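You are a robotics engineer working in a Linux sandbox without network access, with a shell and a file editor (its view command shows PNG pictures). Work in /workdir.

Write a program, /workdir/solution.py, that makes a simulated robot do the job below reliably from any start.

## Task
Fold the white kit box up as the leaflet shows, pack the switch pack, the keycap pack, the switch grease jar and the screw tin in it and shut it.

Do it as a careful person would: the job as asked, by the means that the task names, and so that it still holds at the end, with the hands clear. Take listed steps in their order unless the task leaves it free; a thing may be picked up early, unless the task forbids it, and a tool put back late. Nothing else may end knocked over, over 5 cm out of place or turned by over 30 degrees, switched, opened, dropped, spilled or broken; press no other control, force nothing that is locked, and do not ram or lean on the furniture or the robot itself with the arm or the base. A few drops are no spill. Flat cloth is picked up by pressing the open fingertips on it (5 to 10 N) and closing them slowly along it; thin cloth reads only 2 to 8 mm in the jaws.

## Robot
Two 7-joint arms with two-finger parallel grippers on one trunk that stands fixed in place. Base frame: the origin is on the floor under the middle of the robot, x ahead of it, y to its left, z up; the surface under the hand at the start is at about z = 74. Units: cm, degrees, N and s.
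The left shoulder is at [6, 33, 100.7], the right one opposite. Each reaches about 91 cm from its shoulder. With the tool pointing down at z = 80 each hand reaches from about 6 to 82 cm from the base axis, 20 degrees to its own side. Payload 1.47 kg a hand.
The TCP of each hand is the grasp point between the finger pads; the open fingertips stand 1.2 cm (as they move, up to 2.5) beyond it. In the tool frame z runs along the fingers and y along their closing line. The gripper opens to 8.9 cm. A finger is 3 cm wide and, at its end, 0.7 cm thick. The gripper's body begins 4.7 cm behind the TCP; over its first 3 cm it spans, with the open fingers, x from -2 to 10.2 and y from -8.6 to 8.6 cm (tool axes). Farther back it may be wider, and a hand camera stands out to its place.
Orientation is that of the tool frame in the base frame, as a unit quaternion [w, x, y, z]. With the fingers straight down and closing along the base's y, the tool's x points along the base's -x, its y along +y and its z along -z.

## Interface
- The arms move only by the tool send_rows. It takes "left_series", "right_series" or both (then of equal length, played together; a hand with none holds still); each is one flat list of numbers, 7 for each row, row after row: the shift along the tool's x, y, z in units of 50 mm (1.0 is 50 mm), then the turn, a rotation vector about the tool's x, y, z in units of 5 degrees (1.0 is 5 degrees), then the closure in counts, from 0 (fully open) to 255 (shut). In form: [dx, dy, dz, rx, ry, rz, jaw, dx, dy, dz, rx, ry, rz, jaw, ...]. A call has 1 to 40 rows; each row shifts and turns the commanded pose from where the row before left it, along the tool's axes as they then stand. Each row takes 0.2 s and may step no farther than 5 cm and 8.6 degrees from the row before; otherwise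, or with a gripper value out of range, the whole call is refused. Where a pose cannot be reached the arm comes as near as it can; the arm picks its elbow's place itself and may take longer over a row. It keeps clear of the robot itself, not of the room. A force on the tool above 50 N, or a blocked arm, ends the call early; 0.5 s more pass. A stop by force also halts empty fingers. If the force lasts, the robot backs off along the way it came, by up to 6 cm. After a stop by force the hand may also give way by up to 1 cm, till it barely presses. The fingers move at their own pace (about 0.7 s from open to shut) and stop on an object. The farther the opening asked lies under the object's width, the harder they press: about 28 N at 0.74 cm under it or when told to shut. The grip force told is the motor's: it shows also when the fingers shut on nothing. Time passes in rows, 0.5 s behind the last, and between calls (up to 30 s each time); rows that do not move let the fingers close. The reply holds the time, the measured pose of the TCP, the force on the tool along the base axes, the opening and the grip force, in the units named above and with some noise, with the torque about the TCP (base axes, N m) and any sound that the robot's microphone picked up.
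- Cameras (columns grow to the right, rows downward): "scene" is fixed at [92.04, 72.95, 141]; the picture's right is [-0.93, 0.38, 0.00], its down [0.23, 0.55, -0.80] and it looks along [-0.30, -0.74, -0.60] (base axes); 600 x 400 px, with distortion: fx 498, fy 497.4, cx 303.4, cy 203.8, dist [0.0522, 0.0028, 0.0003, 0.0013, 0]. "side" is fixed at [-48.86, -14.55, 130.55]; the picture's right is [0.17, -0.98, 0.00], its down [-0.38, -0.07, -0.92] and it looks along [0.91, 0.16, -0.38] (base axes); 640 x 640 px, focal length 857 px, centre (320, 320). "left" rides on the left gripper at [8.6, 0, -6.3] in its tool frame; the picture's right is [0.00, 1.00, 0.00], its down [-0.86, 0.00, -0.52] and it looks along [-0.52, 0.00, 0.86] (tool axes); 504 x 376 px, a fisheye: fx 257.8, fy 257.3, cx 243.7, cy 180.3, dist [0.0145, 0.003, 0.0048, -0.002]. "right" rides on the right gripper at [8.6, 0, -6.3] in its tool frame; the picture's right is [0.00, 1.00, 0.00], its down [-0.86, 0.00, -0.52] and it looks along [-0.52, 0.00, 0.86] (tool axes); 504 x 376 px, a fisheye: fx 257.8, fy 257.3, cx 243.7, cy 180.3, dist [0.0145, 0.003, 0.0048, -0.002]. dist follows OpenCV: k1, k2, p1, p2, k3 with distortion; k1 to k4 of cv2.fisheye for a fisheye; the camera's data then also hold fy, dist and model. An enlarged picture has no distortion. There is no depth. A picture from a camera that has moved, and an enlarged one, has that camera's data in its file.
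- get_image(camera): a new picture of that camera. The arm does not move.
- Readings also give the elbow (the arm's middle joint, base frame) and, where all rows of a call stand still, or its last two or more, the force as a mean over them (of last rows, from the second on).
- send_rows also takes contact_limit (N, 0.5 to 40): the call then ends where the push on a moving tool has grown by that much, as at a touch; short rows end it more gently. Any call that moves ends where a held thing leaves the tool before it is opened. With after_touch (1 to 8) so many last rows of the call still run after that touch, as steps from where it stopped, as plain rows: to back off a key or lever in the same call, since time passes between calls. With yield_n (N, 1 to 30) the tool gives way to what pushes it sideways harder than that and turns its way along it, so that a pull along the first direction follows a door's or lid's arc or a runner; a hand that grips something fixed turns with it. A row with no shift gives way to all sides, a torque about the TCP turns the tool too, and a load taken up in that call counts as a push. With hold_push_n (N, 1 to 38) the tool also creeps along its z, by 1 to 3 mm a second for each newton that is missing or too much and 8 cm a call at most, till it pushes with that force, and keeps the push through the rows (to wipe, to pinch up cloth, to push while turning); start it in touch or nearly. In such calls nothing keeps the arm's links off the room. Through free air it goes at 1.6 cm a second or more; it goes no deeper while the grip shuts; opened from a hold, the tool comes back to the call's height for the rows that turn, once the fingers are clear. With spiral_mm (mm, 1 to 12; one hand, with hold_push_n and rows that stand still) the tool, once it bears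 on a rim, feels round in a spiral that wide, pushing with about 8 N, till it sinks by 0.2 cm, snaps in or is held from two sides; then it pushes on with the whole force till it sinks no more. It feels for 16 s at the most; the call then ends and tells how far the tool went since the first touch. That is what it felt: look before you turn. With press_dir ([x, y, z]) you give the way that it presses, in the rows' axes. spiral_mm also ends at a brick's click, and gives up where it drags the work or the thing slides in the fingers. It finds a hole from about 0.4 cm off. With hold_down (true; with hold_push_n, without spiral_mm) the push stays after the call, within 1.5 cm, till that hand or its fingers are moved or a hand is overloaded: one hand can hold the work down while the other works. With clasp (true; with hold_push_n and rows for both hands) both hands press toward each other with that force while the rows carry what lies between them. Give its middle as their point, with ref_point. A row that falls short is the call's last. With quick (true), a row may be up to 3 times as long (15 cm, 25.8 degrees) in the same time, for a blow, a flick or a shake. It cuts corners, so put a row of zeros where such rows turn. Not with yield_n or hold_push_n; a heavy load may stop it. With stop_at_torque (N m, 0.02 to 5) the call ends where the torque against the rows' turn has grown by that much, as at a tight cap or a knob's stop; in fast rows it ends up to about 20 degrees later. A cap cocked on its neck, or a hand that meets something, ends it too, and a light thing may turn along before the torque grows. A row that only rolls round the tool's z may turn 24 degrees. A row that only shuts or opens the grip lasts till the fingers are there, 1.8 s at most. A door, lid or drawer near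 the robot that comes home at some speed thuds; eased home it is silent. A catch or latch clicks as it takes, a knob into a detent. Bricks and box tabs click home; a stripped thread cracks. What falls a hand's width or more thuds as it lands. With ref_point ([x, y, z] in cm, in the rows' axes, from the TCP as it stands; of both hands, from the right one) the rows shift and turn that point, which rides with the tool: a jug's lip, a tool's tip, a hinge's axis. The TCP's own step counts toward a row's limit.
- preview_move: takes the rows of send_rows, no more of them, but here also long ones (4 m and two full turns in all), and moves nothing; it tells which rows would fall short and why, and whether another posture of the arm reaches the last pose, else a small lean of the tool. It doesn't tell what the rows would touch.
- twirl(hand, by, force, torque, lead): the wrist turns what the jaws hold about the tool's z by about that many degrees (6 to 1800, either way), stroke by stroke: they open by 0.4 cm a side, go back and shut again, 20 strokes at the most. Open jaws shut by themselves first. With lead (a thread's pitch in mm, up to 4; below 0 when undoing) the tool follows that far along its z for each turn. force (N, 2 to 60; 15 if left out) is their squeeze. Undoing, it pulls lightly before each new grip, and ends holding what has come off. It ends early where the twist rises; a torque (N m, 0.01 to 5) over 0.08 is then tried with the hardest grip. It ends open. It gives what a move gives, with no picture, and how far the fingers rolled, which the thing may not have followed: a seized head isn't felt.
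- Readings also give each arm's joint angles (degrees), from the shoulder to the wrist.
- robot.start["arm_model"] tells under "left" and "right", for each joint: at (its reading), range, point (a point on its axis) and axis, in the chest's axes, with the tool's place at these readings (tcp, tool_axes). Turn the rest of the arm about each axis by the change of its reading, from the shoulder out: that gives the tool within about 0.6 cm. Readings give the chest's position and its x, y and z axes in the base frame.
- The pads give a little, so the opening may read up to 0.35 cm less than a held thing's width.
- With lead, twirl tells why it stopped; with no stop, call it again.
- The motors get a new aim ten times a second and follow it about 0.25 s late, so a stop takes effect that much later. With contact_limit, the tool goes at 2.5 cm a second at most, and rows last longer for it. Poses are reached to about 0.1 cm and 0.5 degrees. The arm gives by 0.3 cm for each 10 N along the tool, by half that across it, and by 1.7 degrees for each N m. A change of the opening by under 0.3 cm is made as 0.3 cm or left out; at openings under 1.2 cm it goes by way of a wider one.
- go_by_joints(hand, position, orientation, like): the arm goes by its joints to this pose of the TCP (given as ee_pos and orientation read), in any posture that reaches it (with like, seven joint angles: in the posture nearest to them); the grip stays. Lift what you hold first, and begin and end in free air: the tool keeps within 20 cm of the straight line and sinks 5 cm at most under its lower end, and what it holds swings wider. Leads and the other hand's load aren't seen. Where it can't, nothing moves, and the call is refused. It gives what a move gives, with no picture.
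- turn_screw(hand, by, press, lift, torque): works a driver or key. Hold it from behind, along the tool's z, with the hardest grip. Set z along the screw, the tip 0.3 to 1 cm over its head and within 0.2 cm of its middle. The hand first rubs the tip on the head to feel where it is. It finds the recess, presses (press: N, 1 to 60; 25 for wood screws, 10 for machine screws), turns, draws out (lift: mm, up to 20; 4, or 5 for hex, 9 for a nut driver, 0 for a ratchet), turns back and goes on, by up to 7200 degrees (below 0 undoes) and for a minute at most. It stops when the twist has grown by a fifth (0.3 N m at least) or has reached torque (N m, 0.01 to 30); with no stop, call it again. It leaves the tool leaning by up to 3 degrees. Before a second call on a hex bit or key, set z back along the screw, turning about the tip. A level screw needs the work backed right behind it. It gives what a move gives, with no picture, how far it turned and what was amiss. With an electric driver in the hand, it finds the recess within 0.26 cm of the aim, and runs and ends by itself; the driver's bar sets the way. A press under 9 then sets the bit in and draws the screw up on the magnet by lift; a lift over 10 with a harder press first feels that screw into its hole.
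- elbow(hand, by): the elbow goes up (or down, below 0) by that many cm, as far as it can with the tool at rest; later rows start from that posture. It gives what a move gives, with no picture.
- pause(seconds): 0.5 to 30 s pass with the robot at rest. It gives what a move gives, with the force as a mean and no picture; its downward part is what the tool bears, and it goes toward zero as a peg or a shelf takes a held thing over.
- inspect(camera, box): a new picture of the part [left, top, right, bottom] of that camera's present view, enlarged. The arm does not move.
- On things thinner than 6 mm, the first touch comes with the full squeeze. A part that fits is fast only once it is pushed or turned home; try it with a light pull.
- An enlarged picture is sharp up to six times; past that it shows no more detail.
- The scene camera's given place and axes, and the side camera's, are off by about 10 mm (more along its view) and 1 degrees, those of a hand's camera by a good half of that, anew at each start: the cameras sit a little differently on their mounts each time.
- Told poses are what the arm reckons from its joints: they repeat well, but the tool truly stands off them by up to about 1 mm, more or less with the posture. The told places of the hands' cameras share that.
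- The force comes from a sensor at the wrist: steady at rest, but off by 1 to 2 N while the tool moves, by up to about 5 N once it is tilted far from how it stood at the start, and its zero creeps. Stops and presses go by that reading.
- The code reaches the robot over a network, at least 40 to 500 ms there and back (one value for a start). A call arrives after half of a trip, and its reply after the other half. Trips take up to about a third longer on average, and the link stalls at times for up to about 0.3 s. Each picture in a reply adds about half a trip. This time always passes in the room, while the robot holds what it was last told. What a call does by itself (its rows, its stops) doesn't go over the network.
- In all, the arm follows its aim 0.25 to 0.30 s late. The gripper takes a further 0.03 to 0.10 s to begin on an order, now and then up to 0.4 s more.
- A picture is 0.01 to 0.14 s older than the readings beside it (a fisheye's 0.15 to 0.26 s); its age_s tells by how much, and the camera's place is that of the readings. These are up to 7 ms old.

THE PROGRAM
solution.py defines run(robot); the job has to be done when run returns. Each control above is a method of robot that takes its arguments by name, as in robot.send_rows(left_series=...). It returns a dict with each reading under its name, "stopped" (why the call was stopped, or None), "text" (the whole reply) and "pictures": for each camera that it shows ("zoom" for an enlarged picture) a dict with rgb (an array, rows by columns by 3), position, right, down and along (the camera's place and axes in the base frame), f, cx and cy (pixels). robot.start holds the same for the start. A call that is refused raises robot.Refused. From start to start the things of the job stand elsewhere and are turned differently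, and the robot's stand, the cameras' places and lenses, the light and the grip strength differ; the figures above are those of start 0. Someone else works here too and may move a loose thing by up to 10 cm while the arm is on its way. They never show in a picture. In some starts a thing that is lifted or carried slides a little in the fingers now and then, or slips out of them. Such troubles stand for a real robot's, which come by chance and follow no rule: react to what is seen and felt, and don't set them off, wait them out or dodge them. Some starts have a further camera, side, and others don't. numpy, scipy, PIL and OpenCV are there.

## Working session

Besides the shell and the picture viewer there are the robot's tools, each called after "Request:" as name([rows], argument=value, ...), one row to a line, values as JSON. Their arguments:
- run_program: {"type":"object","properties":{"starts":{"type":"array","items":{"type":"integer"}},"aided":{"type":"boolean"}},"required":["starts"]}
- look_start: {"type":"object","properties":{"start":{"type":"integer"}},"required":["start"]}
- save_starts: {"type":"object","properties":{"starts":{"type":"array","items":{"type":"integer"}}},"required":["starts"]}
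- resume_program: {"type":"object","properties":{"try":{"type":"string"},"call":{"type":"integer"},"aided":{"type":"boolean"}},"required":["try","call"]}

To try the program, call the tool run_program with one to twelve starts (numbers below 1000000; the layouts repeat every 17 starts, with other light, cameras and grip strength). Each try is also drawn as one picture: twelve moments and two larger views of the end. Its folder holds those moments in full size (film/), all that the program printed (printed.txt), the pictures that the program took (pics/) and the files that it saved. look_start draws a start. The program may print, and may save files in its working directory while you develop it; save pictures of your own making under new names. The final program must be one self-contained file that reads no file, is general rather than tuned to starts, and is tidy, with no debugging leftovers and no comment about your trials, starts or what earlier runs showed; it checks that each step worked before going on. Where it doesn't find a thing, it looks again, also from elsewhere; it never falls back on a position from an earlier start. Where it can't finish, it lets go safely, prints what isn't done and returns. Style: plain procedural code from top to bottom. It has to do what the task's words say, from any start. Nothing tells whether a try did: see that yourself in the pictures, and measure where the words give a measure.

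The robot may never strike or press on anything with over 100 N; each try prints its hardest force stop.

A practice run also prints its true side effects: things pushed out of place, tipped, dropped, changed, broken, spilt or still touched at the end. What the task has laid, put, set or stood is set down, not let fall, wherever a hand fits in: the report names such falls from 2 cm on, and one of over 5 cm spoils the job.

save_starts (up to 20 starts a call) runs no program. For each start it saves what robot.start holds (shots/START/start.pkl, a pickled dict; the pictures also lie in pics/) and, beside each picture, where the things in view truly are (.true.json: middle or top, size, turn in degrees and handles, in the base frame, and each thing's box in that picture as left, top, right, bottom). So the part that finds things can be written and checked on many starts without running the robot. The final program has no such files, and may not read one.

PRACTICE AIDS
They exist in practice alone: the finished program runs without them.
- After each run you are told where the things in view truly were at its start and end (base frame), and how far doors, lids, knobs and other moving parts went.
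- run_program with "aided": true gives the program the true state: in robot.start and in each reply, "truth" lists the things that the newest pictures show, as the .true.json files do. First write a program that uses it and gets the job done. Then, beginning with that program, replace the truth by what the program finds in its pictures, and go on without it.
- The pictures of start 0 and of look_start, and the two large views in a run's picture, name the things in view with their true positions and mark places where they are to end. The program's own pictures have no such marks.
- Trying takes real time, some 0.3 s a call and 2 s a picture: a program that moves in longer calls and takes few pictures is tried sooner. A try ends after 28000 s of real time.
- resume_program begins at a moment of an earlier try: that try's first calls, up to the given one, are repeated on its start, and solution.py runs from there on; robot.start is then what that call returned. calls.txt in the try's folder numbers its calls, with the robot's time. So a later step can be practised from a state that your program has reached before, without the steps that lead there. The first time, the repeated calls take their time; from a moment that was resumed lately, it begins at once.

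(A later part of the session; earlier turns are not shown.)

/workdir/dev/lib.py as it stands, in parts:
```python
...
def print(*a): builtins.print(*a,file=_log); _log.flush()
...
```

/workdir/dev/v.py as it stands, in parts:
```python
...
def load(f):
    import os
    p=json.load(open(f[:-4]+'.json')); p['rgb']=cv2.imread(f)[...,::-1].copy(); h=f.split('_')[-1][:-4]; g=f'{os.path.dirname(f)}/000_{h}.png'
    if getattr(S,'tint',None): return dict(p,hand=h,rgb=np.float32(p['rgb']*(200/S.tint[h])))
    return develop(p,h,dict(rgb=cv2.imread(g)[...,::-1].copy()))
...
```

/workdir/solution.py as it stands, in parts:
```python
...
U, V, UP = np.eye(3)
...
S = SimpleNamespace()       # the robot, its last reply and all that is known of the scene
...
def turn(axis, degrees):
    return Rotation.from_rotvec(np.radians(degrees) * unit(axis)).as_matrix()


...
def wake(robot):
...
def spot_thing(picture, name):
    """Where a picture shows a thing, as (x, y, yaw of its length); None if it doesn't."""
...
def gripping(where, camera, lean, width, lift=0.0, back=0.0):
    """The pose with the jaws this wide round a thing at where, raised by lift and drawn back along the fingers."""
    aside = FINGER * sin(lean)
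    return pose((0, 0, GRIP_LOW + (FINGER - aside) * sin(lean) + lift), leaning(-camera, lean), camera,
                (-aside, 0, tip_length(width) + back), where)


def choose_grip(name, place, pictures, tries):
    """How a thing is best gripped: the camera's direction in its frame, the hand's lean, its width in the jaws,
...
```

```bash
cd /workdir; sed -n '/^def photograph/,/^def eye/p' solution.py | head -40; sed -n 455,480p solution.py; ls runs/084_start81001/pics | grep png | head -6
```

```text
def photograph(hand):
    move(hand, [S.aim[hand]])
    picture = S.robot.get_image(camera=hand)["pictures"][hand]
    return dict(picture, hand=hand, rgb=np.float32(picture["rgb"] * (200 / S.tint[hand])))


def eye(picture):
    """The angle at which a panel's brown cut edge, with the points edge_at(angle), shows; 0 if at none."""
    rgb = colours(picture, placed([edge_at(angle) for angle in angles], S.box))
    shown = gaussian_filter1d(np.median(cv2.dilate(brown(rgb), np.ones((3, 1))), axis=1), 1.5)
    return angles[shown.argmax()] if shown.max() > max(0.055, np.percentile(shown, 70) + 0.07) else 0


def survey_table(pictures):
    """Finds the table's frame (from its front right corner), its depth and the spots that things take up."""
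    cells = grid(S.box, 60, 0.5)
    spots = local(cells, S.box)
    blank = np.zeros(cells.shape[:2], "u1")
    corners = (placed(np.vstack(list(S.outline.values()))[:, :3], S.box) - cells[0, 0])[:, :2] * 2
    cv2.fillConvexPoly(blank, cv2.convexHull(np.rint(corners).astype("i4")), 1)
    blank = cv2.dilate(blank, np.ones((5, 5)))
    bare = np.any([green(colours(picture, cells)) for picture in pictures], axis=0)
    bare = cv2.morphologyEx(np.uint8(bare & (np.linalg.norm(spots, axis=2) < 60)), cv2.MORPH_OPEN, np.ones((3, 3)))
    patches = cv2.connectedComponents(bare | blank)[1]
    top = (bare > 0) & (patches == patches[120, 120])
    yaw = S.box[2] + (cv2.minAreaRect(spots[top][:, :2].astype("f4"))[2] + 45) % 90 - 45
    u, v, _ = local(cells[top], (0, 0, yaw)).T
    S.table = np.r_[placed((u.max(), v.min(), 0), (0, 0, yaw))[:2], yaw]
    S.depth = v.max() - v.min()
    taken = cv2.morphologyEx(1 - (bare | blank), cv2.MORPH_OPEN, np.ones((4, 4))) > 0
    taken = local(cells[taken], S.table)
    S.taken = taken[(taken[:, 0] < -2) & (taken[:, 1] > 1.5) & (taken[:, 1] < S.depth - 2), :2]

000_left.png
000_right.png
000_scene.png
000_side.png
003_right.png
011_right.png
```

```bash
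cd /workdir; cat > /tmp/t_bar.py <<'P'
import sys,pickle,json,numpy as np,cv2
from types import SimpleNamespace as N
exec(open('/workdir/solution.py').read())
st=pickle.load(open('/workdir/shots/13/start.pkl','rb'))
wake(N(start=st))
def pic(n):
    d=json.load(open(f'/workdir/runs/084_start81001/pics/{n}_left.json'))
    rgb=cv2.imread(f'/workdir/runs/084_start81001/pics/{n}_left.png')[...,::-1]
    d={k:(np.array(v) if isinstance(v,list) else v) for k,v in d.items()}
    return dict(d,hand='left',rgb=np.float32(rgb*(200/np.array([175.,173,172]))))
S.box=np.array([39.3,-15.3,-124.]); S.table=np.array([28.,-45,-89.]); S.depth=70
P=[pic(466),pic(471)]
place=spot_thing(P[1],'switch pack'); print(place)
S.aim['left']=gripping(place,-U if abs((place[2]+35+180)%360-180)>90 else U,0,5.6,back=9)[:2]
for t in range(1,5):
    for pics in (P[:1],P):
        g=choose_grip('switch pack',place,pics,t); print(t,len(pics),np.round(g.camera@turn(UP,place[2]).T@turn(UP,S.box[2]),2),g.lean,round(g.width,1),g.direct)
    S.aim['left']=gripping(place,g.camera,g.lean,g.width+2,back=9)[:2]
    S.barred.append((place[:2],S.aim['left'][1][:,1]))
P
python /tmp/t_bar.py
```

```text
[ 44.98096128  -2.11497164 144.46230698]
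1 1 [0.03 1.   0.  ] 0 3.6 True
1 2 [0.03 1.   0.  ] 0 3.6 True
2 1 [-1.    0.03  0.  ] 0 6.6 False
2 2 [-0.99 -0.15  0.  ] 0 7.1 False
3 1 [0.03 1.   0.  ] 0 3.6 True
3 2 [0.03 1.   0.  ] 0 3.6 True
4 1 [-1.    0.03  0.  ] 0 6.6 False
4 2 [-0.99 -0.15  0.  ] 0 7.1 False
```

```bash
cd /workdir; cp solution.py /tmp/final.py
```

```text
(no output)
```

Request:
run_program(starts=[81001,92000,92001,92003,92004,92005,92007,92008,92010,92012,92014,92016])

```text
start 81001: the program ran to its end; ended at 1016 s after 523 calls; force stops 0; side effects: none; picture: runs/085_start81001/film.png
truly, at the start (base frame, cm): white kit box middle [43.1, -17.9, 74.1], turned -80.0 degrees; switch pack middle [36.7, 7.1, 74.9], turned 129.0 degrees; white kit box inside top [43.3, -17.9, 74.3], turned -80.0 degrees; keycap pack middle [46.4, 5.8, 74.8], turned -97.0 degrees; switch grease jar middle [53.8, 22.8, 75.0], turned 82.0 degrees; screw tin middle [53.0, 5.3, 74.8], turned 20.0 degrees; white kit box front wall middle [34.6, -19.5, 74.1], turned to -0.0 degrees (shut 90.0, open 0.0); white kit box back wall middle [51.5, -16.3, 74.1], turned to -0.0 degrees (shut 90.0, open 0.0); white kit box wall top middle [32.0, -19.9, 74.1], turned to -0.0 degrees (shut 90.0, open 0.0); kit box leaflet middle [68.5, 20.9, 87.3], turned -89.0 degrees; white kit box right side middle [45.4, -30.3, 74.1], turned to 0.0 degrees (shut 90.0, open 0.0); white kit box left side middle [40.8, -5.5, 74.1], turned to 0.0 degrees (shut 90.0, open 0.0); white kit box inner wall middle [29.3, -20.4, 74.1], turned to -0.0 degrees (shut 90.0, open 0.0); white kit box right front ear middle [36.8, -31.8, 74.1], turned to -0.0 degrees (shut 90.0, open 0.0); white kit box left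 front ear middle [32.2, -7.1, 74.1], turned to -0.0 degrees (shut 90.0, open 0.0); white kit box right back ear middle [53.7, -28.7, 74.1], turned to 0.0 degrees (shut 90.0, open 0.0)
truly, at the end (base frame, cm): white kit box middle [39.3, -15.3, 74.1], turned -124.0 degrees; switch pack middle [42.6, -11.0, 75.2], turned 146.0 degrees; white kit box inside top [39.4, -15.4, 74.3], turned -124.0 degrees; keycap pack middle [40.5, -15.3, 75.1], turned -34.0 degrees; switch grease jar middle [35.0, -18.4, 75.3], turned 59.0 degrees; screw tin middle [38.4, -21.1, 75.1], turned 3.0 degrees; white kit box lid middle [39.9, -15.7, 78.9], turned to 93.0 degrees (shut 90.0, open 0.0); white kit box wall top middle [34.4, -12.1, 79.0], turned to 81.3 degrees (shut 90.0, open 0.0); white kit box lid flap middle [35.1, -12.5, 76.9], turned to 86.7 degrees (shut 90.0, open 0.0); white kit box inner wall middle [34.7, -12.3, 76.7], turned to 97.7 degrees (shut 90.0, open 0.0); white kit box back wall middle [44.5, -18.8, 76.6], turned to 87.4 degrees (shut 90.0, open 0.0); white kit box front wall middle [34.1, -11.9, 76.6], turned to 89.5 degrees (shut 90.0, open 0.0); white kit box left lid wing middle [45.1, -7.5, 77.2], turned to 87.7 degrees (shut 90.0, open 0.0); white kit box right lid wing middle [34.2, -23.7, 77.2], turned to 87.7 degrees (shut 90.0, open 0.0); white kit box left front ear middle [38.5, -6.0, 76.6], turned to 89.6 degrees (shut 90.0, open 0.0); white kit box left back ear middle [48.3, -12.4, 76.6], turned to 89.4 degrees (shut 90.0, open 0.0)
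truly, parts that move: white kit box front wall turns from 90 (shut) to 0 (open) degrees: -0 at the start, -0 to 92.7 on the way, 89.5 at the end; white kit box back wall turns from 90 (shut) to 0 (open) degrees: -0 at the start, -0.4 to 87.4 on the way, 87.4 at the end; white kit box wall top turns from 90 (shut) to 0 (open) degrees: -0 at the start, -0 to 98.3 on the way, 81.3 at the end; white kit box right side turns from 90 (shut) to 0 (open) degrees: 0 at the start, 0 to 139.2 on the way, 89.5 at the end; white kit box left side turns from 90 (shut) to 0 (open) degrees: 0 at the start, 0 to 139 on the way, 89.5 at the end; white kit box inner wall turns from 90 (shut) to 0 (open) degrees: -0 at the start, -0 to 109 on the way, 97.7 at the end; white kit box right front ear turns from 90 (shut) to 0 (open) degrees: -0 at the start, -9.8 to 130.9 on the way, 89.6 at the end; white kit box left front ear turns from 90 (shut) to 0 (open) degrees: -0 at the start, -9.3 to 130.7 on the way, 89.6 at the end
The box is folded, packed and shut.

start 92000: the program ran to its end; ended at 1106 s after 576 calls; force stops 0; side effects: none; picture: runs/085_start92000/film.png
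truly, at the start (base frame, cm): white kit box middle [43.1, -17.9, 74.1], turned -80.0 degrees; switch pack middle [36.7, 7.1, 74.9], turned 129.0 degrees; white kit box inside top [43.3, -17.9, 74.3], turned -80.0 degrees; keycap pack middle [46.4, 5.8, 74.8], turned -97.0 degrees; switch grease jar middle [53.8, 22.8, 75.0], turned 82.0 degrees; screw tin middle [53.0, 5.3, 74.8], turned 20.0 degrees; white kit box back wall middle [51.5, -16.3, 74.1], turned to -0.0 degrees (shut 90.0, open 0.0); white kit box left side middle [40.8, -5.5, 74.1], turned to 0.0 degrees (shut 90.0, open 0.0); white kit box front wall middle [34.6, -19.5, 74.1], turned to -0.0 degrees (shut 90.0, open 0.0); white kit box left back ear middle [49.2, -4.0, 74.1], turned to 0.0 degrees (shut 90.0, open 0.0); white kit box wall top middle [32.0, -19.9, 74.1], turned to -0.0 degrees (shut 90.0, open 0.0); white kit box left front ear middle [32.2, -7.1, 74.1], turned to -0.0 degrees (shut 90.0, open 0.0); white kit box lid middle [59.4, -14.9, 74.1], turned to -0.0 degrees (shut 90.0, open 0.0); white kit box inner wall middle [29.3, -20.4, 74.1], turned to -0.0 degrees (shut 90.0, open 0.0); white kit box right side middle [45.4, -30.3, 74.1], turned to 0.0 degrees (shut 90.0, open 0.0); white kit box left lid wing middle [57.6, -3.6, 74.1], turned to 0.0 degrees (shut 90.0, open 0.0)
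truly, at the end (base frame, cm): white kit box middle [39.4, -16.2, 74.1], turned -124.0 degrees; switch pack middle [42.7, -12.1, 75.2], turned -34.0 degrees; white kit box inside top [39.6, -16.3, 74.3], turned -124.0 degrees; keycap pack middle [40.6, -16.3, 75.1], turned -34.0 degrees; switch grease jar middle [35.2, -19.5, 75.3], turned 58.0 degrees; screw tin middle [38.3, -21.9, 75.1], turned 1.0 degrees; white kit box lid middle [40.0, -16.6, 78.9], turned to 93.0 degrees (shut 90.0, open 0.0); white kit box wall top middle [34.6, -12.9, 79.0], turned to 81.4 degrees (shut 90.0, open 0.0); white kit box lid flap middle [35.3, -13.4, 76.9], turned to 86.6 degrees (shut 90.0, open 0.0); white kit box inner wall middle [34.9, -13.1, 76.7], turned to 97.6 degrees (shut 90.0, open 0.0); white kit box front wall middle [34.3, -12.7, 76.6], turned to 89.5 degrees (shut 90.0, open 0.0); white kit box back wall middle [44.6, -19.7, 76.6], turned to 87.4 degrees (shut 90.0, open 0.0); white kit box right lid wing middle [34.3, -24.5, 77.1], turned to 87.7 degrees (shut 90.0, open 0.0); white kit box left lid wing middle [45.2, -8.4, 77.1], turned to 89.5 degrees (shut 90.0, open 0.0); white kit box right front ear middle [30.5, -18.9, 76.6], turned to 89.6 degrees (shut 90.0, open 0.0); white kit box left front ear middle [38.6, -6.9, 76.6], turned to 89.6 degrees (shut 90.0, open 0.0)
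truly, parts that move: white kit box back wall turns from 90 (shut) to 0 (open) degrees: -0 at the start, -0.1 to 87.4 on the way, 87.4 at the end; white kit box left side turns from 90 (shut) to 0 (open) degrees: 0 at the start, 0 to 140.6 on the way, 89.5 at the end; white kit box front wall turns from 90 (shut) to 0 (open) degrees: -0 at the start, -0 to 89.9 on the way, 89.5 at the end; white kit box left back ear turns from 90 (shut) to 0 (open) degrees: 0 at the start, -12.7 to 169 on the way, 89.4 at the end; white kit box wall top turns from 90 (shut) to 0 (open) degrees: -0 at the start, -0 to 98 on the way, 81.4 at the end; white kit box left front ear turns from 90 (shut) to 0 (open) degrees: -0 at the start, -12.7 to 128.5 on the way, 89.6 at the end; white kit box lid turns from 90 (shut) to 0 (open) degrees: -0 at the start, -0.1 to 93 on the way, 93 at the end; white kit box inner wall turns from 90 (shut) to 0 (open) degrees: -0 at the start, -0 to 108.7 on the way, 97.6 at the end
The box is folded, packed and shut.

start 92001: the program ran to its end; ended at 1113 s after 575 calls; force stops 0; side effects: none; picture: runs/085_start92001/film.png
truly, at the start (base frame, cm): white kit box middle [57.4, -11.5, 74.1], turned -135.0 degrees; switch pack middle [72.0, 15.6, 74.9], turned -156.0 degrees; white kit box inside top [57.5, -11.6, 74.3], turned -135.0 degrees; keycap pack middle [82.7, 13.5, 74.8], turned -166.0 degrees; switch grease jar middle [71.7, 5.4, 75.0], turned -75.0 degrees; screw tin middle [76.3, 22.5, 74.8], turned -79.0 degrees; white kit box right back ear middle [54.5, -26.4, 74.1], turned to 0.0 degrees (shut 90.0, open 0.0); white kit box right side middle [48.5, -20.4, 74.1], turned to 0.0 degrees (shut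 90.0, open 0.0); white kit box right lid wing middle [61.2, -31.5, 74.1], turned to 0.0 degrees (shut 90.0, open 0.0); white kit box back wall middle [63.4, -17.6, 74.1], turned to -0.0 degrees (shut 90.0, open 0.0); white kit box right front ear middle [42.3, -14.2, 74.1], turned to -0.0 degrees (shut 90.0, open 0.0); white kit box lid middle [69.1, -23.2, 74.1], turned to -0.0 degrees (shut 90.0, open 0.0); white kit box front wall middle [51.3, -5.4, 74.1], turned to -0.0 degrees (shut 90.0, open 0.0); white kit box wall top middle [49.3, -3.5, 74.1], turned to -0.0 degrees (shut 90.0, open 0.0); white kit box inner wall middle [47.4, -1.6, 74.1], turned to -0.0 degrees (shut 90.0, open 0.0); white kit box lid flap middle [74.5, -28.6, 74.1], turned to 0.0 degrees (shut 90.0, open 0.0)
truly, at the end (base frame, cm): white kit box middle [44.6, -10.4, 74.1], turned -129.0 degrees; switch pack middle [48.3, -6.5, 75.2], turned 141.0 degrees; white kit box inside top [44.7, -10.5, 74.3], turned -129.0 degrees; keycap pack middle [45.9, -10.5, 75.1], turned -39.0 degrees; switch grease jar middle [40.1, -13.3, 75.3], turned -74.0 degrees; screw tin middle [43.3, -16.1, 75.1], turned -74.0 degrees; white kit box lid middle [45.1, -10.9, 78.9], turned to 92.6 degrees (shut 90.0, open 0.0); white kit box wall top middle [40.0, -6.7, 79.0], turned to 80.7 degrees (shut 90.0, open 0.0); white kit box lid flap middle [40.7, -7.2, 77.0], turned to 87.0 degrees (shut 90.0, open 0.0); white kit box inner wall middle [40.3, -7.0, 76.7], turned to 98.3 degrees (shut 90.0, open 0.0); white kit box back wall middle [49.4, -14.4, 76.6], turned to 87.3 degrees (shut 90.0, open 0.0); white kit box front wall middle [39.8, -6.5, 76.6], turned to 89.5 degrees (shut 90.0, open 0.0); white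 kit box left lid wing middle [51.1, -3.1, 77.2], turned to 88.2 degrees (shut 90.0, open 0.0); white kit box right lid wing middle [38.7, -18.3, 77.2], turned to 87.7 degrees (shut 90.0, open 0.0); white kit box left front ear middle [44.6, -1.1, 76.6], turned to 89.6 degrees (shut 90.0, open 0.0); white kit box right front ear middle [35.5, -12.3, 76.6], turned to 89.6 degrees (shut 90.0, open 0.0)
truly, parts that move: white kit box right back ear turns from 90 (shut) to 0 (open) degrees: 0 at the start, -7.3 to 171.3 on the way, 90.8 at the end; white kit box right side turns from 90 (shut) to 0 (open) degrees: 0 at the start, 0 to 138.1 on the way, 89.5 at the end; white kit box right lid wing turns from 90 (shut) to 0 (open) degrees: 0 at the start, 0 to 144.2 on the way, 87.7 at the end; white kit box back wall turns from 90 (shut) to 0 (open) degrees: -0 at the start, -0.4 to 87.3 on the way, 87.3 at the end; white kit box right front ear turns from 90 (shut) to 0 (open) degrees: -0 at the start, -7.4 to 132.5 on the way, 89.6 at the end; white kit box lid turns from 90 (shut) to 0 (open) degrees: -0 at the start, -0.4 to 92.9 on the way, 92.6 at the end; white kit box front wall turns from 90 (shut) to 0 (open) degrees: -0 at the start, -0 to 93.2 on the way, 89.5 at the end; white kit box wall top turns from 90 (shut) to 0 (open) degrees: -0 at the start, -0.4 to 97.4 on the way, 80.7 at the end
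The box is folded, packed and shut.

start 92003: the program ran to its end; ended at 1103 s after 577 calls; force stops 0; side effects: none; picture: runs/085_start92003/film.png
truly, at the start (base frame, cm): white kit box middle [49.4, 0.0, 74.1], turned -133.0 degrees; switch pack middle [65.7, 14.8, 74.9], turned -147.0 degrees; white kit box inside top [49.5, -0.1, 74.3], turned -133.0 degrees; keycap pack middle [68.5, 25.3, 74.8], turned -75.0 degrees; switch grease jar middle [74.6, 28.8, 75.0], turned 33.0 degrees; screw tin middle [58.6, 21.8, 74.8], turned -170.0 degrees; white kit box right side middle [40.9, -9.3, 74.1], turned to 0.0 degrees (shut 90.0, open 0.0); white kit box right back ear middle [47.2, -15.0, 74.1], turned to 0.0 degrees (shut 90.0, open 0.0); white kit box back wall middle [55.7, -5.8, 74.1], turned to -0.0 degrees (shut 90.0, open 0.0); white kit box right front ear middle [34.5, -3.4, 74.1], turned to 0.0 degrees (shut 90.0, open 0.0); white kit box front wall middle [43.1, 5.8, 74.1], turned to -0.0 degrees (shut 90.0, open 0.0); white kit box right lid wing middle [54.1, -19.9, 74.1], turned to 0.0 degrees (shut 90.0, open 0.0); white kit box wall top middle [41.0, 7.6, 74.1], turned to -0.0 degrees (shut 90.0, open 0.0); white kit box lid middle [61.6, -11.3, 74.1], turned to 0.0 degrees (shut 90.0, open 0.0); white kit box inner wall middle [39.1, 9.4, 74.1], turned to -0.0 degrees (shut 90.0, open 0.0); white kit box left side middle [57.9, 9.2, 74.1], turned to 0.0 degrees (shut 90.0, open 0.0)
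truly, at the end (base frame, cm): white kit box middle [37.2, -2.9, 74.1], turned -127.0 degrees; switch pack middle [40.5, 1.2, 75.2], turned 143.0 degrees; white kit box inside top [37.3, -3.0, 74.3], turned -127.0 degrees; keycap pack middle [38.2, -2.8, 75.1], turned -37.0 degrees; switch grease jar middle [32.6, -5.9, 75.3], turned 17.0 degrees; screw tin middle [35.9, -8.8, 75.1], turned 178.0 degrees; white kit box lid middle [37.8, -3.3, 78.8], turned to 93.7 degrees (shut 90.0, open 0.0); white kit box wall top middle [32.5, 0.6, 79.0], turned to 81.8 degrees (shut 90.0, open 0.0); white kit box back wall middle [42.2, -6.7, 76.6], turned to 87.4 degrees (shut 90.0, open 0.0); white kit box lid flap middle [33.2, 0.1, 76.8], turned to 86.0 degrees (shut 90.0, open 0.0); white kit box inner wall middle [32.8, 0.4, 76.7], turned to 97.3 degrees (shut 90.0, open 0.0); white kit box front wall middle [32.3, 0.8, 76.6], turned to 89.5 degrees (shut 90.0, open 0.0); white kit box left back ear middle [46.4, -0.4, 76.6], turned to 89.4 degrees (shut 90.0, open 0.0); white kit box left lid wing middle [43.4, 4.6, 77.1], turned to 88.9 degrees (shut 90.0, open 0.0); white kit box right back ear middle [37.4, -12.4, 76.6], turned to 89.4 degrees (shut 90.0, open 0.0); white kit box right lid wing middle [31.7, -11.0, 77.1], turned to 87.8 degrees (shut 90.0, open 0.0)
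truly, parts that move: white kit box right side turns from 90 (shut) to 0 (open) degrees: 0 at the start, 0 to 138.7 on the way, 89.7 at the end; white kit box right back ear turns from 90 (shut) to 0 (open) degrees: 0 at the start, -8.6 to 169.9 on the way, 89.4 at the end; white kit box back wall turns from 90 (shut) to 0 (open) degrees: -0 at the start, -0.4 to 87.4 on the way, 87.4 at the end; white kit box right front ear turns from 90 (shut) to 0 (open) degrees: 0 at the start, -8.7 to 129.8 on the way, 89.6 at the end; white kit box front wall turns from 90 (shut) to 0 (open) degrees: -0 at the start, -0 to 89.9 on the way, 89.5 at the end; white kit box right lid wing turns from 90 (shut) to 0 (open) degrees: 0 at the start, 0 to 143.3 on the way, 87.8 at the end; white kit box wall top turns from 90 (shut) to 0 (open) degrees: -0 at the start, -0.4 to 97.7 on the way, 81.8 at the end; white kit box lid turns from 90 (shut) to 0 (open) degrees: 0 at the start, -0.6 to 93.7 on the way, 93.7 at the end
The left wing does not stand as it should yet.
The box is folded, packed and shut.

start 92004: the program ran to its end; ended at 1055 s after 541 calls; force stops 0; side effects: none; picture: runs/085_start92004/film.png
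truly, at the start (base frame, cm): white kit box middle [52.8, -9.9, 74.1], turned -123.0 degrees; switch pack middle [75.5, 6.0, 74.9], turned 62.0 degrees; white kit box inside top [53.0, -10.0, 74.3], turned -123.0 degrees; keycap pack middle [67.8, 19.0, 74.8], turned 1.0 degrees; switch grease jar middle [58.3, 11.6, 75.0], turned -107.0 degrees; screw tin middle [72.2, 11.8, 74.8], turned -147.0 degrees; white kit box right side middle [46.0, -20.5, 74.1], turned to 0.0 degrees (shut 90.0, open 0.0); white kit box right front ear middle [38.7, -15.8, 74.1], turned to -0.0 degrees (shut 90.0, open 0.0); white kit box right back ear middle [53.2, -25.1, 74.1], turned to 0.0 degrees (shut 90.0, open 0.0); white kit box front wall middle [45.6, -5.3, 74.1], turned to -0.0 degrees (shut 90.0, open 0.0); white kit box wall top middle [43.3, -3.8, 74.1], turned to -0.0 degrees (shut 90.0, open 0.0); white kit box inner wall middle [41.0, -2.4, 74.1], turned to -0.0 degrees (shut 90.0, open 0.0); white kit box back wall middle [60.0, -14.6, 74.1], turned to -0.0 degrees (shut 90.0, open 0.0); white kit box left front ear middle [52.2, 5.3, 74.1], turned to -0.0 degrees (shut 90.0, open 0.0); white kit box right lid wing middle [60.9, -28.7, 74.1], turned to 0.0 degrees (shut 90.0, open 0.0); white kit box lid middle [66.8, -18.9, 74.1], turned to -0.0 degrees (shut 90.0, open 0.0)
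truly, at the end (base frame, cm): white kit box middle [41.9, -6.6, 74.1], turned -127.0 degrees; switch pack middle [45.4, -2.5, 75.2], turned 144.0 degrees; white kit box inside top [42.1, -6.7, 74.3], turned -127.0 degrees; keycap pack middle [43.1, -6.7, 75.1], turned 144.0 degrees; switch grease jar middle [37.5, -9.5, 75.3], turned -113.0 degrees; screw tin middle [40.7, -12.2, 75.1], turned -153.0 degrees; white kit box lid middle [42.5, -7.0, 78.9], turned to 92.8 degrees (shut 90.0, open 0.0); white kit box wall top middle [37.2, -3.1, 79.0], turned to 81.4 degrees (shut 90.0, open 0.0); white kit box lid flap middle [37.9, -3.6, 77.0], turned to 86.9 degrees (shut 90.0, open 0.0); white kit box inner wall middle [37.5, -3.4, 76.7], turned to 97.6 degrees (shut 90.0, open 0.0); white kit box front wall middle [37.0, -2.9, 76.6], turned to 89.5 degrees (shut 90.0, open 0.0); white kit box back wall middle [47.0, -10.3, 76.6], turned to 87.4 degrees (shut 90.0, open 0.0); white kit box right lid wing middle [36.5, -14.7, 77.2], turned to 87.7 degrees (shut 90.0, open 0.0); white kit box left lid wing middle [48.1, 1.0, 77.2], turned to 87.7 degrees (shut 90.0, open 0.0); white kit box right front ear middle [32.9, -9.0, 76.6], turned to 89.6 degrees (shut 90.0, open 0.0); white kit box left front ear middle [41.5, 2.7, 76.6], turned to 89.6 degrees (shut 90.0, open 0.0)
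truly, parts that move: white kit box right side turns from 90 (shut) to 0 (open) degrees: 0 at the start, 0 to 139 on the way, 89.5 at the end; white kit box right front ear turns from 90 (shut) to 0 (open) degrees: -0 at the start, -9.3 to 129.7 on the way, 89.6 at the end; white kit box right back ear turns from 90 (shut) to 0 (open) degrees: 0 at the start, -9.3 to 169.2 on the way, 89.2 at the end; white kit box front wall turns from 90 (shut) to 0 (open) degrees: -0 at the start, -0 to 90.5 on the way, 89.5 at the end; white kit box wall top turns from 90 (shut) to 0 (open) degrees: -0 at the start, -0.6 to 98 on the way, 81.4 at the end; white kit box inner wall turns from 90 (shut) to 0 (open) degrees: -0 at the start, -0.5 to 108.3 on the way, 97.6 at the end; white kit box back wall turns from 90 (shut) to 0 (open) degrees: -0 at the start, -0.5 to 87.4 on the way, 87.4 at the end; white kit box left front ear turns from 90 (shut) to 0 (open) degrees: -0 at the start, -7.7 to 131.4 on the way, 89.6 at the end
The box is folded, packed and shut.

start 92005: the program ran to its end; ended at 1162 s after 572 calls; force stops 0; side effects: none; picture: runs/085_start92005/film.png
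truly, at the start (base frame, cm): white kit box middle [57.2, -13.8, 74.1], turned -135.0 degrees; switch pack middle [80.0, 8.3, 74.9], turned -21.0 degrees; white kit box inside top [57.3, -13.9, 74.3], turned -135.0 degrees; keycap pack middle [66.4, 7.5, 74.8], turned 141.0 degrees; switch grease jar middle [86.8, 14.8, 75.0], turned -174.0 degrees; screw tin middle [75.9, -1.9, 74.8], turned -38.0 degrees; white kit box right side middle [48.3, -22.7, 74.1], turned to 0.0 degrees (shut 90.0, open 0.0); white kit box right back ear middle [54.3, -28.7, 74.1], turned to 0.0 degrees (shut 90.0, open 0.0); white kit box right front ear middle [42.1, -16.5, 74.1], turned to -0.0 degrees (shut 90.0, open 0.0); white kit box back wall middle [63.2, -19.9, 74.1], turned to -0.0 degrees (shut 90.0, open 0.0); white kit box right lid wing middle [61.0, -33.9, 74.1], turned to 0.0 degrees (shut 90.0, open 0.0); white kit box front wall middle [51.1, -7.7, 74.1], turned to -0.0 degrees (shut 90.0, open 0.0); white kit box wall top middle [49.2, -5.8, 74.1], turned to -0.0 degrees (shut 90.0, open 0.0); white kit box lid middle [68.9, -25.6, 74.1], turned to -0.0 degrees (shut 90.0, open 0.0); white kit box inner wall middle [47.3, -3.9, 74.1], turned to -0.0 degrees (shut 90.0, open 0.0); white kit box left side middle [66.1, -4.9, 74.1], turned to 0.0 degrees (shut 90.0, open 0.0)
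truly, at the end (base frame, cm): white kit box middle [48.1, -13.9, 74.1], turned -129.0 degrees; switch pack middle [51.9, -9.9, 75.2], turned -39.0 degrees; white kit box inside top [48.3, -14.0, 74.3], turned -129.0 degrees; keycap pack middle [49.3, -13.9, 75.1], turned 141.0 degrees; switch grease jar middle [43.7, -16.6, 75.3], turned -176.0 degrees; screw tin middle [46.6, -19.4, 75.1], turned -22.0 degrees; white kit box lid middle [48.7, -14.3, 78.9], turned to 93.1 degrees (shut 90.0, open 0.0); white kit box wall top middle [43.6, -10.1, 79.0], turned to 82.4 degrees (shut 90.0, open 0.0); white kit box lid flap middle [44.3, -10.7, 76.9], turned to 86.5 degrees (shut 90.0, open 0.0); white kit box inner wall middle [43.9, -10.4, 76.7], turned to 96.6 degrees (shut 90.0, open 0.0); white kit box front wall middle [43.4, -9.9, 76.6], turned to 89.4 degrees (shut 90.0, open 0.0); white kit box back wall middle [53.0, -17.8, 76.6], turned to 87.4 degrees (shut 90.0, open 0.0); white kit box left lid wing middle [54.7, -6.6, 77.1], turned to 88.9 degrees (shut 90.0, open 0.0); white kit box right lid wing middle [42.3, -21.7, 77.1], turned to 87.8 degrees (shut 90.0, open 0.0); white kit box left front ear middle [48.2, -4.5, 76.6], turned to 89.6 degrees (shut 90.0, open 0.0); white kit box right front ear middle [39.0, -15.8, 76.6], turned to 89.6 degrees (shut 90.0, open 0.0)
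truly, parts that move: white kit box right side turns from 90 (shut) to 0 (open) degrees: 0 at the start, 0 to 139.4 on the way, 89.5 at the end; white kit box right back ear turns from 90 (shut) to 0 (open) degrees: 0 at the start, -10.2 to 172 on the way, 91.3 at the end; white kit box right front ear turns from 90 (shut) to 0 (open) degrees: -0 at the start, -10.2 to 128.2 on the way, 89.6 at the end; white kit box back wall turns from 90 (shut) to 0 (open) degrees: -0 at the start, -0.2 to 87.5 on the way, 87.4 at the end; white kit box right lid wing turns from 90 (shut) to 0 (open) degrees: 0 at the start, 0 to 144.7 on the way, 87.8 at the end; white kit box front wall turns from 90 (shut) to 0 (open) degrees: -0 at the start, -0.1 to 90.4 on the way, 89.4 at the end; white kit box wall top turns from 90 (shut) to 0 (open) degrees: -0 at the start, -0.6 to 98.5 on the way, 82.4 at the end; white kit box lid turns from 90 (shut) to 0 (open) degrees: -0 at the start, -1.1 to 93.1 on the way, 93.1 at the end
The box is folded, packed and shut.

start 92007: the program ran to its end; ended at 1052 s after 572 calls; force stops 0; side effects: none; picture: runs/085_start92007/film.png
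truly, at the start (base frame, cm): white kit box middle [54.9, -20.7, 74.1], turned -137.0 degrees; switch pack middle [64.3, -2.8, 74.9], turned -39.0 degrees; white kit box inside top [55.0, -20.8, 74.3], turned -137.0 degrees; keycap pack middle [72.5, 0.6, 74.8], turned -86.0 degrees; switch grease jar middle [54.6, 1.6, 75.0], turned -69.0 degrees; screw tin middle [65.5, 7.3, 74.8], turned -32.0 degrees; white kit box right back ear middle [51.4, -35.5, 74.1], turned to 0.0 degrees (shut 90.0, open 0.0); white kit box right side middle [45.6, -29.2, 74.1], turned to 0.0 degrees (shut 90.0, open 0.0); white kit box back wall middle [60.7, -27.0, 74.1], turned to -0.0 degrees (shut 90.0, open 0.0); white kit box right lid wing middle [57.9, -40.9, 74.1], turned to 0.0 degrees (shut 90.0, open 0.0); white kit box right front ear middle [39.7, -22.8, 74.1], turned to -0.0 degrees (shut 90.0, open 0.0); white kit box lid middle [66.1, -32.9, 74.1], turned to -0.0 degrees (shut 90.0, open 0.0); white kit box front wall middle [49.0, -14.4, 74.1], turned to -0.0 degrees (shut 90.0, open 0.0); white kit box wall top middle [47.2, -12.4, 74.1], turned to -0.0 degrees (shut 90.0, open 0.0); white kit box inner wall middle [45.4, -10.4, 74.1], turned to -0.0 degrees (shut 90.0, open 0.0); white kit box left back ear middle [69.9, -18.5, 74.1], turned to 0.0 degrees (shut 90.0, open 0.0)
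truly, at the end (base frame, cm): white kit box middle [40.4, -14.8, 74.1], turned -129.0 degrees; switch pack middle [44.0, -10.8, 75.2], turned -39.0 degrees; white kit box inside top [40.5, -14.9, 74.3], turned -129.0 degrees; keycap pack middle [41.7, -15.0, 75.1], turned -39.0 degrees; switch grease jar middle [35.9, -17.7, 75.3], turned -79.0 degrees; screw tin middle [38.9, -20.4, 75.1], turned -41.0 degrees; white kit box lid middle [40.9, -15.3, 78.9], turned to 93.0 degrees (shut 90.0, open 0.0); white kit box wall top middle [35.8, -11.1, 79.0], turned to 81.2 degrees (shut 90.0, open 0.0); white kit box lid flap middle [36.5, -11.6, 76.9], turned to 86.7 degrees (shut 90.0, open 0.0); white kit box inner wall middle [36.1, -11.3, 76.7], turned to 97.8 degrees (shut 90.0, open 0.0); white kit box front wall middle [35.6, -10.9, 76.6], turned to 89.5 degrees (shut 90.0, open 0.0); white kit box back wall middle [45.2, -18.8, 76.6], turned to 87.4 degrees (shut 90.0, open 0.0); white kit box left lid wing middle [46.9, -7.5, 77.2], turned to 87.8 degrees (shut 90.0, open 0.0); white kit box right lid wing middle [34.5, -22.7, 77.2], turned to 87.7 degrees (shut 90.0, open 0.0); white kit box left front ear middle [40.4, -5.5, 76.6], turned to 89.6 degrees (shut 90.0, open 0.0); white kit box right front ear middle [31.2, -16.7, 76.6], turned to 89.6 degrees (shut 90.0, open 0.0)
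truly, parts that move: white kit box right back ear turns from 90 (shut) to 0 (open) degrees: 0 at the start, -10.7 to 168.7 on the way, 88.9 at the end; white kit box right side turns from 90 (shut) to 0 (open) degrees: 0 at the start, 0 to 139.7 on the way, 89.5 at the end; white kit box back wall turns from 90 (shut) to 0 (open) degrees: -0 at the start, -0.4 to 87.4 on the way, 87.4 at the end; white kit box right lid wing turns from 90 (shut) to 0 (open) degrees: 0 at the start, 0 to 143.9 on the way, 87.7 at the end; white kit box right front ear turns from 90 (shut) to 0 (open) degrees: -0 at the start, -10.7 to 129.4 on the way, 89.6 at the end; white kit box lid turns from 90 (shut) to 0 (open) degrees: -0 at the start, -1.4 to 93 on the way, 93 at the end; white kit box front wall turns from 90 (shut) to 0 (open) degrees: -0 at the start, -0 to 92.4 on the way, 89.5 at the end; white kit box wall top turns from 90 (shut) to 0 (open) degrees: -0 at the start, -0.5 to 98.6 on the way, 81.2 at the end
The box is folded, packed and shut.

start 92008: the program ran to its end; ended at 1017 s after 538 calls; force stops 0; side effects: none; picture: runs/085_start92008/film.png
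truly, at the start (base frame, cm): white kit box middle [44.7, -11.1, 74.1], turned -138.0 degrees; switch pack middle [62.7, 4.8, 74.9], turned -118.0 degrees; white kit box inside top [44.8, -11.2, 74.3], turned -138.0 degrees; keycap pack middle [63.4, 23.6, 74.8], turned 49.0 degrees; switch grease jar middle [59.2, 13.8, 75.0], turned 123.0 degrees; screw tin middle [69.0, 16.3, 74.8], turned -104.0 degrees; white kit box back wall middle [50.4, -17.5, 74.1], turned to -0.0 degrees (shut 90.0, open 0.0); white kit box right back ear middle [41.0, -25.8, 74.1], turned to 0.0 degrees (shut 90.0, open 0.0); white kit box right side middle [35.3, -19.5, 74.1], turned to 0.0 degrees (shut 90.0, open 0.0); white kit box right lid wing middle [47.5, -31.3, 74.1], turned to 0.0 degrees (shut 90.0, open 0.0); white kit box lid middle [55.8, -23.4, 74.1], turned to -0.0 degrees (shut 90.0, open 0.0); white kit box front wall middle [38.9, -4.7, 74.1], turned to -0.0 degrees (shut 90.0, open 0.0); white kit box right front ear middle [29.5, -13.0, 74.1], turned to -0.0 degrees (shut 90.0, open 0.0); white kit box lid flap middle [60.9, -29.1, 74.1], turned to 0.0 degrees (shut 90.0, open 0.0); white kit box left back ear middle [59.7, -9.0, 74.1], turned to 0.0 degrees (shut 90.0, open 0.0); white kit box wall top middle [37.1, -2.7, 74.1], turned to -0.0 degrees (shut 90.0, open 0.0)
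truly, at the end (base frame, cm): white kit box middle [35.1, -6.9, 74.1], turned -133.0 degrees; switch pack middle [38.9, -3.3, 75.2], turned -43.0 degrees; white kit box inside top [35.2, -7.1, 74.3], turned -133.0 degrees; keycap pack middle [36.3, -7.3, 75.1], turned 137.0 degrees; switch grease jar middle [30.5, -9.6, 75.3], turned 110.0 degrees; screw tin middle [33.3, -12.7, 75.1], turned -118.0 degrees; white kit box lid middle [35.6, -7.4, 78.8], turned to 93.6 degrees (shut 90.0, open 0.0); white kit box wall top middle [30.8, -2.9, 79.0], turned to 80.9 degrees (shut 90.0, open 0.0); white kit box lid flap middle [31.4, -3.5, 76.8], turned to 86.1 degrees (shut 90.0, open 0.0); white kit box inner wall middle [31.1, -3.2, 76.7], turned to 98.1 degrees (shut 90.0, open 0.0); white kit box back wall middle [39.7, -11.2, 76.6], turned to 87.4 degrees (shut 90.0, open 0.0); white kit box front wall middle [30.6, -2.7, 76.6], turned to 89.5 degrees (shut 90.0, open 0.0); white kit box right lid wing middle [28.7, -14.4, 77.1], turned to 87.8 degrees (shut 90.0, open 0.0); white kit box left lid wing middle [42.1, -0.2, 77.1], turned to 89.5 degrees (shut 90.0, open 0.0); white kit box right front ear middle [25.9, -8.2, 76.6], turned to 89.6 degrees (shut 90.0, open 0.0); white kit box right back ear middle [34.2, -16.4, 76.6], turned to 89.4 degrees (shut 90.0, open 0.0)
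truly, parts that move: white kit box back wall turns from 90 (shut) to 0 (open) degrees: -0 at the start, -0.3 to 87.4 on the way, 87.4 at the end; white kit box right back ear turns from 90 (shut) to 0 (open) degrees: 0 at the start, -8 to 172 on the way, 89.4 at the end; white kit box right side turns from 90 (shut) to 0 (open) degrees: 0 at the start, 0 to 138.4 on the way, 89.5 at the end; white kit box right lid wing turns from 90 (shut) to 0 (open) degrees: 0 at the start, 0 to 143.8 on the way, 87.8 at the end; white kit box lid turns from 90 (shut) to 0 (open) degrees: -0 at the start, -0.8 to 93.6 on the way, 93.6 at the end; white kit box front wall turns from 90 (shut) to 0 (open) degrees: -0 at the start, -0 to 93.1 on the way, 89.5 at the end; white kit box right front ear turns from 90 (shut) to 0 (open) degrees: -0 at the start, -8 to 130 on the way, 89.6 at the end; white kit box lid flap turns from 90 (shut) to 0 (open) degrees: 0 at the start, 0 to 125 on the way, 86.1 at the end
The box is folded, packed and shut.

start 92010: the program ran to its end; ended at 1082 s after 570 calls; force stops 0; side effects: none; picture: runs/085_start92010/film.png
truly, at the start (base frame, cm): white kit box middle [41.3, -9.1, 74.1], turned -146.0 degrees; switch pack middle [59.9, 1.9, 74.9], turned -106.0 degrees; white kit box inside top [41.4, -9.3, 74.3], turned -146.0 degrees; keycap pack middle [59.5, 16.7, 74.8], turned -156.0 degrees; switch grease jar middle [55.4, 9.7, 75.0], turned -143.0 degrees; screw tin middle [71.2, 14.5, 74.8], turned -84.0 degrees; white kit box back wall middle [46.1, -16.2, 74.1], turned to -0.0 degrees (shut 90.0, open 0.0); white kit box lid middle [50.6, -22.9, 74.1], turned to -0.0 degrees (shut 90.0, open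 0.0); white kit box right back ear middle [35.7, -23.2, 74.1], turned to 0.0 degrees (shut 90.0, open 0.0); white kit box left back ear middle [56.5, -9.1, 74.1], turned to 0.0 degrees (shut 90.0, open 0.0); white kit box right side middle [30.9, -16.2, 74.1], turned to 0.0 degrees (shut 90.0, open 0.0); white kit box left side middle [51.7, -2.1, 74.1], turned to 0.0 degrees (shut 90.0, open 0.0); white kit box front wall middle [36.5, -2.0, 74.1], turned to -0.0 degrees (shut 90.0, open 0.0); white kit box right lid wing middle [41.3, -29.5, 74.1], turned to 0.0 degrees (shut 90.0, open 0.0); white kit box left lid wing middle [60.3, -16.7, 74.1], turned to 0.0 degrees (shut 90.0, open 0.0); white kit box wall top middle [34.9, 0.2, 74.1], turned to -0.0 degrees (shut 90.0, open 0.0)
truly, at the end (base frame, cm): white kit box middle [36.9, -11.7, 74.1], turned -138.0 degrees; switch pack middle [41.0, -8.1, 75.2], turned -48.0 degrees; white kit box inside top [37.0, -11.8, 74.3], turned -138.0 degrees; keycap pack middle [38.0, -12.0, 75.1], turned -47.0 degrees; switch grease jar middle [31.9, -13.8, 75.3], turned -155.0 degrees; screw tin middle [34.7, -17.2, 75.1], turned -59.0 degrees; white kit box lid middle [37.4, -12.2, 78.8], turned to 93.8 degrees (shut 90.0, open 0.0); white kit box wall top middle [33.0, -7.4, 79.0], turned to 81.9 degrees (shut 90.0, open 0.0); white kit box lid flap middle [33.5, -8.0, 76.7], turned to 85.9 degrees (shut 90.0, open 0.0); white kit box inner wall middle [33.2, -7.6, 76.7], turned to 97.2 degrees (shut 90.0, open 0.0); white kit box front wall middle [32.7, -7.1, 76.6], turned to 89.5 degrees (shut 90.0, open 0.0); white kit box back wall middle [41.1, -16.3, 76.6], turned to 87.4 degrees (shut 90.0, open 0.0); white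 kit box right lid wing middle [30.0, -18.6, 77.1], turned to 87.8 degrees (shut 90.0, open 0.0); white kit box left lid wing middle [44.4, -5.5, 77.1], turned to 88.9 degrees (shut 90.0, open 0.0); white kit box right front ear middle [27.6, -12.2, 76.6], turned to 89.6 degrees (shut 90.0, open 0.0); white kit box left front ear middle [38.3, -2.5, 76.6], turned to 89.6 degrees (shut 90.0, open 0.0)
truly, parts that move: white kit box back wall turns from 90 (shut) to 0 (open) degrees: -0 at the start, -0.1 to 87.5 on the way, 87.4 at the end; white kit box lid turns from 90 (shut) to 0 (open) degrees: -0 at the start, -1.8 to 93.9 on the way, 93.8 at the end; white kit box right back ear turns from 90 (shut) to 0 (open) degrees: 0 at the start, -10.2 to 170.2 on the way, 89.4 at the end; white kit box left back ear turns from 90 (shut) to 0 (open) degrees: 0 at the start, -9.9 to 168.7 on the way, 89.4 at the end; white kit box right side turns from 90 (shut) to 0 (open) degrees: 0 at the start, 0 to 139.4 on the way, 89.5 at the end; white kit box left side turns from 90 (shut) to 0 (open) degrees: 0 at the start, 0 to 139.3 on the way, 89.5 at the end; white kit box front wall turns from 90 (shut) to 0 (open) degrees: -0 at the start, -0 to 90 on the way, 89.5 at the end; white kit box right lid wing turns from 90 (shut) to 0 (open) degrees: 0 at the start, 0 to 144.3 on the way, 87.8 at the end
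The box is folded, packed and shut.

start 92012: the program ran to its end; ended at 1224 s after 580 calls; force stops 0; side effects: none; picture: runs/085_start92012/film.png
truly, at the start (base frame, cm): white kit box middle [50.3, -27.3, 74.1], turned -149.0 degrees; switch pack middle [65.8, -13.8, 74.9], turned 46.0 degrees; white kit box inside top [50.3, -27.5, 74.3], turned -149.0 degrees; keycap pack middle [80.5, -1.3, 74.8], turned -22.0 degrees; switch grease jar middle [61.8, -1.2, 75.0], turned 152.0 degrees; screw tin middle [68.3, -5.1, 74.8], turned 82.0 degrees; white kit box right front ear middle [35.0, -26.3, 74.1], turned to -0.0 degrees (shut 90.0, open 0.0); white kit box front wall middle [45.8, -20.0, 74.1], turned to -0.0 degrees (shut 90.0, open 0.0); white kit box right side middle [39.5, -33.8, 74.1], turned to 0.0 degrees (shut 90.0, open 0.0); white kit box wall top middle [44.4, -17.6, 74.1], turned to -0.0 degrees (shut 90.0, open 0.0); white kit box inner wall middle [43.0, -15.3, 74.1], turned to -0.0 degrees (shut 90.0, open 0.0); white kit box right back ear middle [43.9, -41.1, 74.1], turned to 0.0 degrees (shut 90.0, open 0.0); white kit box back wall middle [54.7, -34.7, 74.1], turned to -0.0 degrees (shut 90.0, open 0.0); white kit box left front ear middle [56.5, -13.4, 74.1], turned to -0.0 degrees (shut 90.0, open 0.0); white kit box left side middle [61.0, -20.8, 74.1], turned to 0.0 degrees (shut 90.0, open 0.0); white kit box right lid wing middle [49.2, -47.7, 74.1], turned to 0.0 degrees (shut 90.0, open 0.0)
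truly, at the end (base frame, cm): white kit box middle [40.6, -19.3, 74.1], turned -140.0 degrees; switch pack middle [44.6, -16.1, 75.2], turned 130.0 degrees; white kit box inside top [40.7, -19.5, 74.3], turned -140.0 degrees; keycap pack middle [41.7, -19.8, 75.1], turned 131.0 degrees; switch grease jar middle [35.5, -21.4, 75.3], turned 137.0 degrees; screw tin middle [38.0, -24.7, 75.1], turned 79.0 degrees; white kit box lid middle [41.0, -19.9, 78.8], turned to 93.6 degrees (shut 90.0, open 0.0); white kit box wall top middle [36.8, -14.8, 79.0], turned to 81.4 degrees (shut 90.0, open 0.0); white kit box lid flap middle [37.3, -15.5, 76.8], turned to 86.0 degrees (shut 90.0, open 0.0); white kit box inner wall middle [37.0, -15.1, 76.7], turned to 97.6 degrees (shut 90.0, open 0.0); white kit box back wall middle [44.6, -24.1, 76.6], turned to 87.4 degrees (shut 90.0, open 0.0); white kit box front wall middle [36.6, -14.6, 76.6], turned to 89.5 degrees (shut 90.0, open 0.0); white kit box right lid wing middle [33.4, -26.0, 77.1], turned to 87.8 degrees (shut 90.0, open 0.0); white kit box left lid wing middle [48.3, -13.4, 77.1], turned to 88.5 degrees (shut 90.0, open 0.0); white kit box right front ear middle [31.3, -19.5, 76.6], turned to 89.6 degrees (shut 90.0, open 0.0); white kit box right back ear middle [38.6, -28.6, 76.6], turned to 89.4 degrees (shut 90.0, open 0.0)
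truly, parts that move: white kit box right front ear turns from 90 (shut) to 0 (open) degrees: -0 at the start, -6.3 to 130.1 on the way, 89.6 at the end; white kit box front wall turns from 90 (shut) to 0 (open) degrees: -0 at the start, -0 to 89.9 on the way, 89.5 at the end; white kit box right side turns from 90 (shut) to 0 (open) degrees: 0 at the start, 0 to 137.5 on the way, 89.5 at the end; white kit box wall top turns from 90 (shut) to 0 (open) degrees: -0 at the start, -0.5 to 97.9 on the way, 81.4 at the end; white kit box inner wall turns from 90 (shut) to 0 (open) degrees: -0 at the start, -0.3 to 109.2 on the way, 97.6 at the end; white kit box right back ear turns from 90 (shut) to 0 (open) degrees: 0 at the start, -6.2 to 170.2 on the way, 89.4 at the end; white kit box back wall turns from 90 (shut) to 0 (open) degrees: -0 at the start, -0.3 to 87.4 on the way, 87.4 at the end; white kit box left front ear turns from 90 (shut) to 0 (open) degrees: -0 at the start, -8.2 to 130.1 on the way, 89.6 at the end
The box is folded, packed and shut.

start 92014: the program ran to its end; ended at 1259 s after 559 calls; force stops 0; side effects: none; picture: runs/085_start92014/film.png
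truly, at the start (base frame, cm): white kit box middle [51.4, -8.5, 74.1], turned -124.0 degrees; switch pack middle [84.7, 17.5, 74.9], turned 153.0 degrees; white kit box inside top [51.6, -8.6, 74.3], turned -124.0 degrees; keycap pack middle [70.6, 19.6, 74.8], turned -62.0 degrees; switch grease jar middle [69.2, 8.7, 75.0], turned -55.0 degrees; screw tin middle [73.4, 1.8, 74.8], turned 36.0 degrees; white kit box left front ear middle [51.1, 6.8, 74.1], turned to -0.0 degrees (shut 90.0, open 0.0); white kit box right front ear middle [37.2, -14.1, 74.1], turned to -0.0 degrees (shut 90.0, open 0.0); white kit box left side middle [58.4, 1.9, 74.1], turned to 0.0 degrees (shut 90.0, open 0.0); white kit box right side middle [44.5, -19.0, 74.1], turned to 0.0 degrees (shut 90.0, open 0.0); white kit box front wall middle [44.3, -3.8, 74.1], turned to -0.0 degrees (shut 90.0, open 0.0); white kit box wall top middle [42.0, -2.3, 74.1], turned to -0.0 degrees (shut 90.0, open 0.0); white kit box inner wall middle [39.7, -0.8, 74.1], turned to -0.0 degrees (shut 90.0, open 0.0); white kit box right back ear middle [51.6, -23.7, 74.1], turned to 0.0 degrees (shut 90.0, open 0.0); white kit box left back ear middle [65.5, -2.8, 74.1], turned to 0.0 degrees (shut 90.0, open 0.0); white kit box back wall middle [58.6, -13.3, 74.1], turned to -0.0 degrees (shut 90.0, open 0.0)
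truly, at the end (base frame, cm): white kit box middle [46.2, -8.5, 74.1], turned -129.0 degrees; switch pack middle [49.9, -4.5, 75.2], turned 141.0 degrees; white kit box inside top [46.4, -8.6, 74.3], turned -129.0 degrees; keycap pack middle [47.5, -8.7, 75.1], turned -39.0 degrees; switch grease jar middle [41.6, -11.3, 75.3], turned -60.0 degrees; screw tin middle [44.8, -14.1, 75.1], turned 35.0 degrees; white kit box lid middle [46.8, -9.0, 78.9], turned to 93.1 degrees (shut 90.0, open 0.0); white kit box wall top middle [41.7, -4.8, 79.0], turned to 80.6 degrees (shut 90.0, open 0.0); white kit box lid flap middle [42.3, -5.4, 76.9], turned to 86.6 degrees (shut 90.0, open 0.0); white kit box inner wall middle [42.0, -5.1, 76.7], turned to 98.4 degrees (shut 90.0, open 0.0); white kit box front wall middle [41.4, -4.6, 76.6], turned to 89.5 degrees (shut 90.0, open 0.0); white kit box back wall middle [51.1, -12.5, 76.6], turned to 87.4 degrees (shut 90.0, open 0.0); white kit box right lid wing middle [40.4, -16.4, 77.1], turned to 87.7 degrees (shut 90.0, open 0.0); white kit box left lid wing middle [52.7, -1.3, 77.1], turned to 90.7 degrees (shut 90.0, open 0.0); white kit box right front ear middle [37.1, -10.5, 76.6], turned to 89.6 degrees (shut 90.0, open 0.0); white kit box left front ear middle [46.3, 0.8, 76.6], turned to 89.6 degrees (shut 90.0, open 0.0)
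truly, parts that move: white kit box left front ear turns from 90 (shut) to 0 (open) degrees: -0 at the start, -8.5 to 129.5 on the way, 89.6 at the end; white kit box right front ear turns from 90 (shut) to 0 (open) degrees: -0 at the start, -8.3 to 129.2 on the way, 89.6 at the end; white kit box left side turns from 90 (shut) to 0 (open) degrees: 0 at the start, 0 to 138.6 on the way, 89.4 at the end; white kit box right side turns from 90 (shut) to 0 (open) degrees: 0 at the start, 0 to 138.5 on the way, 89.4 at the end; white kit box front wall turns from 90 (shut) to 0 (open) degrees: -0 at the start, -0 to 90 on the way, 89.5 at the end; white kit box wall top turns from 90 (shut) to 0 (open) degrees: -0 at the start, -0.6 to 97.8 on the way, 80.6 at the end; white kit box inner wall turns from 90 (shut) to 0 (open) degrees: -0 at the start, -0.5 to 108.6 on the way, 98.4 at the end; white kit box right back ear turns from 90 (shut) to 0 (open) degrees: 0 at the start, -8.3 to 171.7 on the way, 89.4 at the end
The box is folded, packed and shut.

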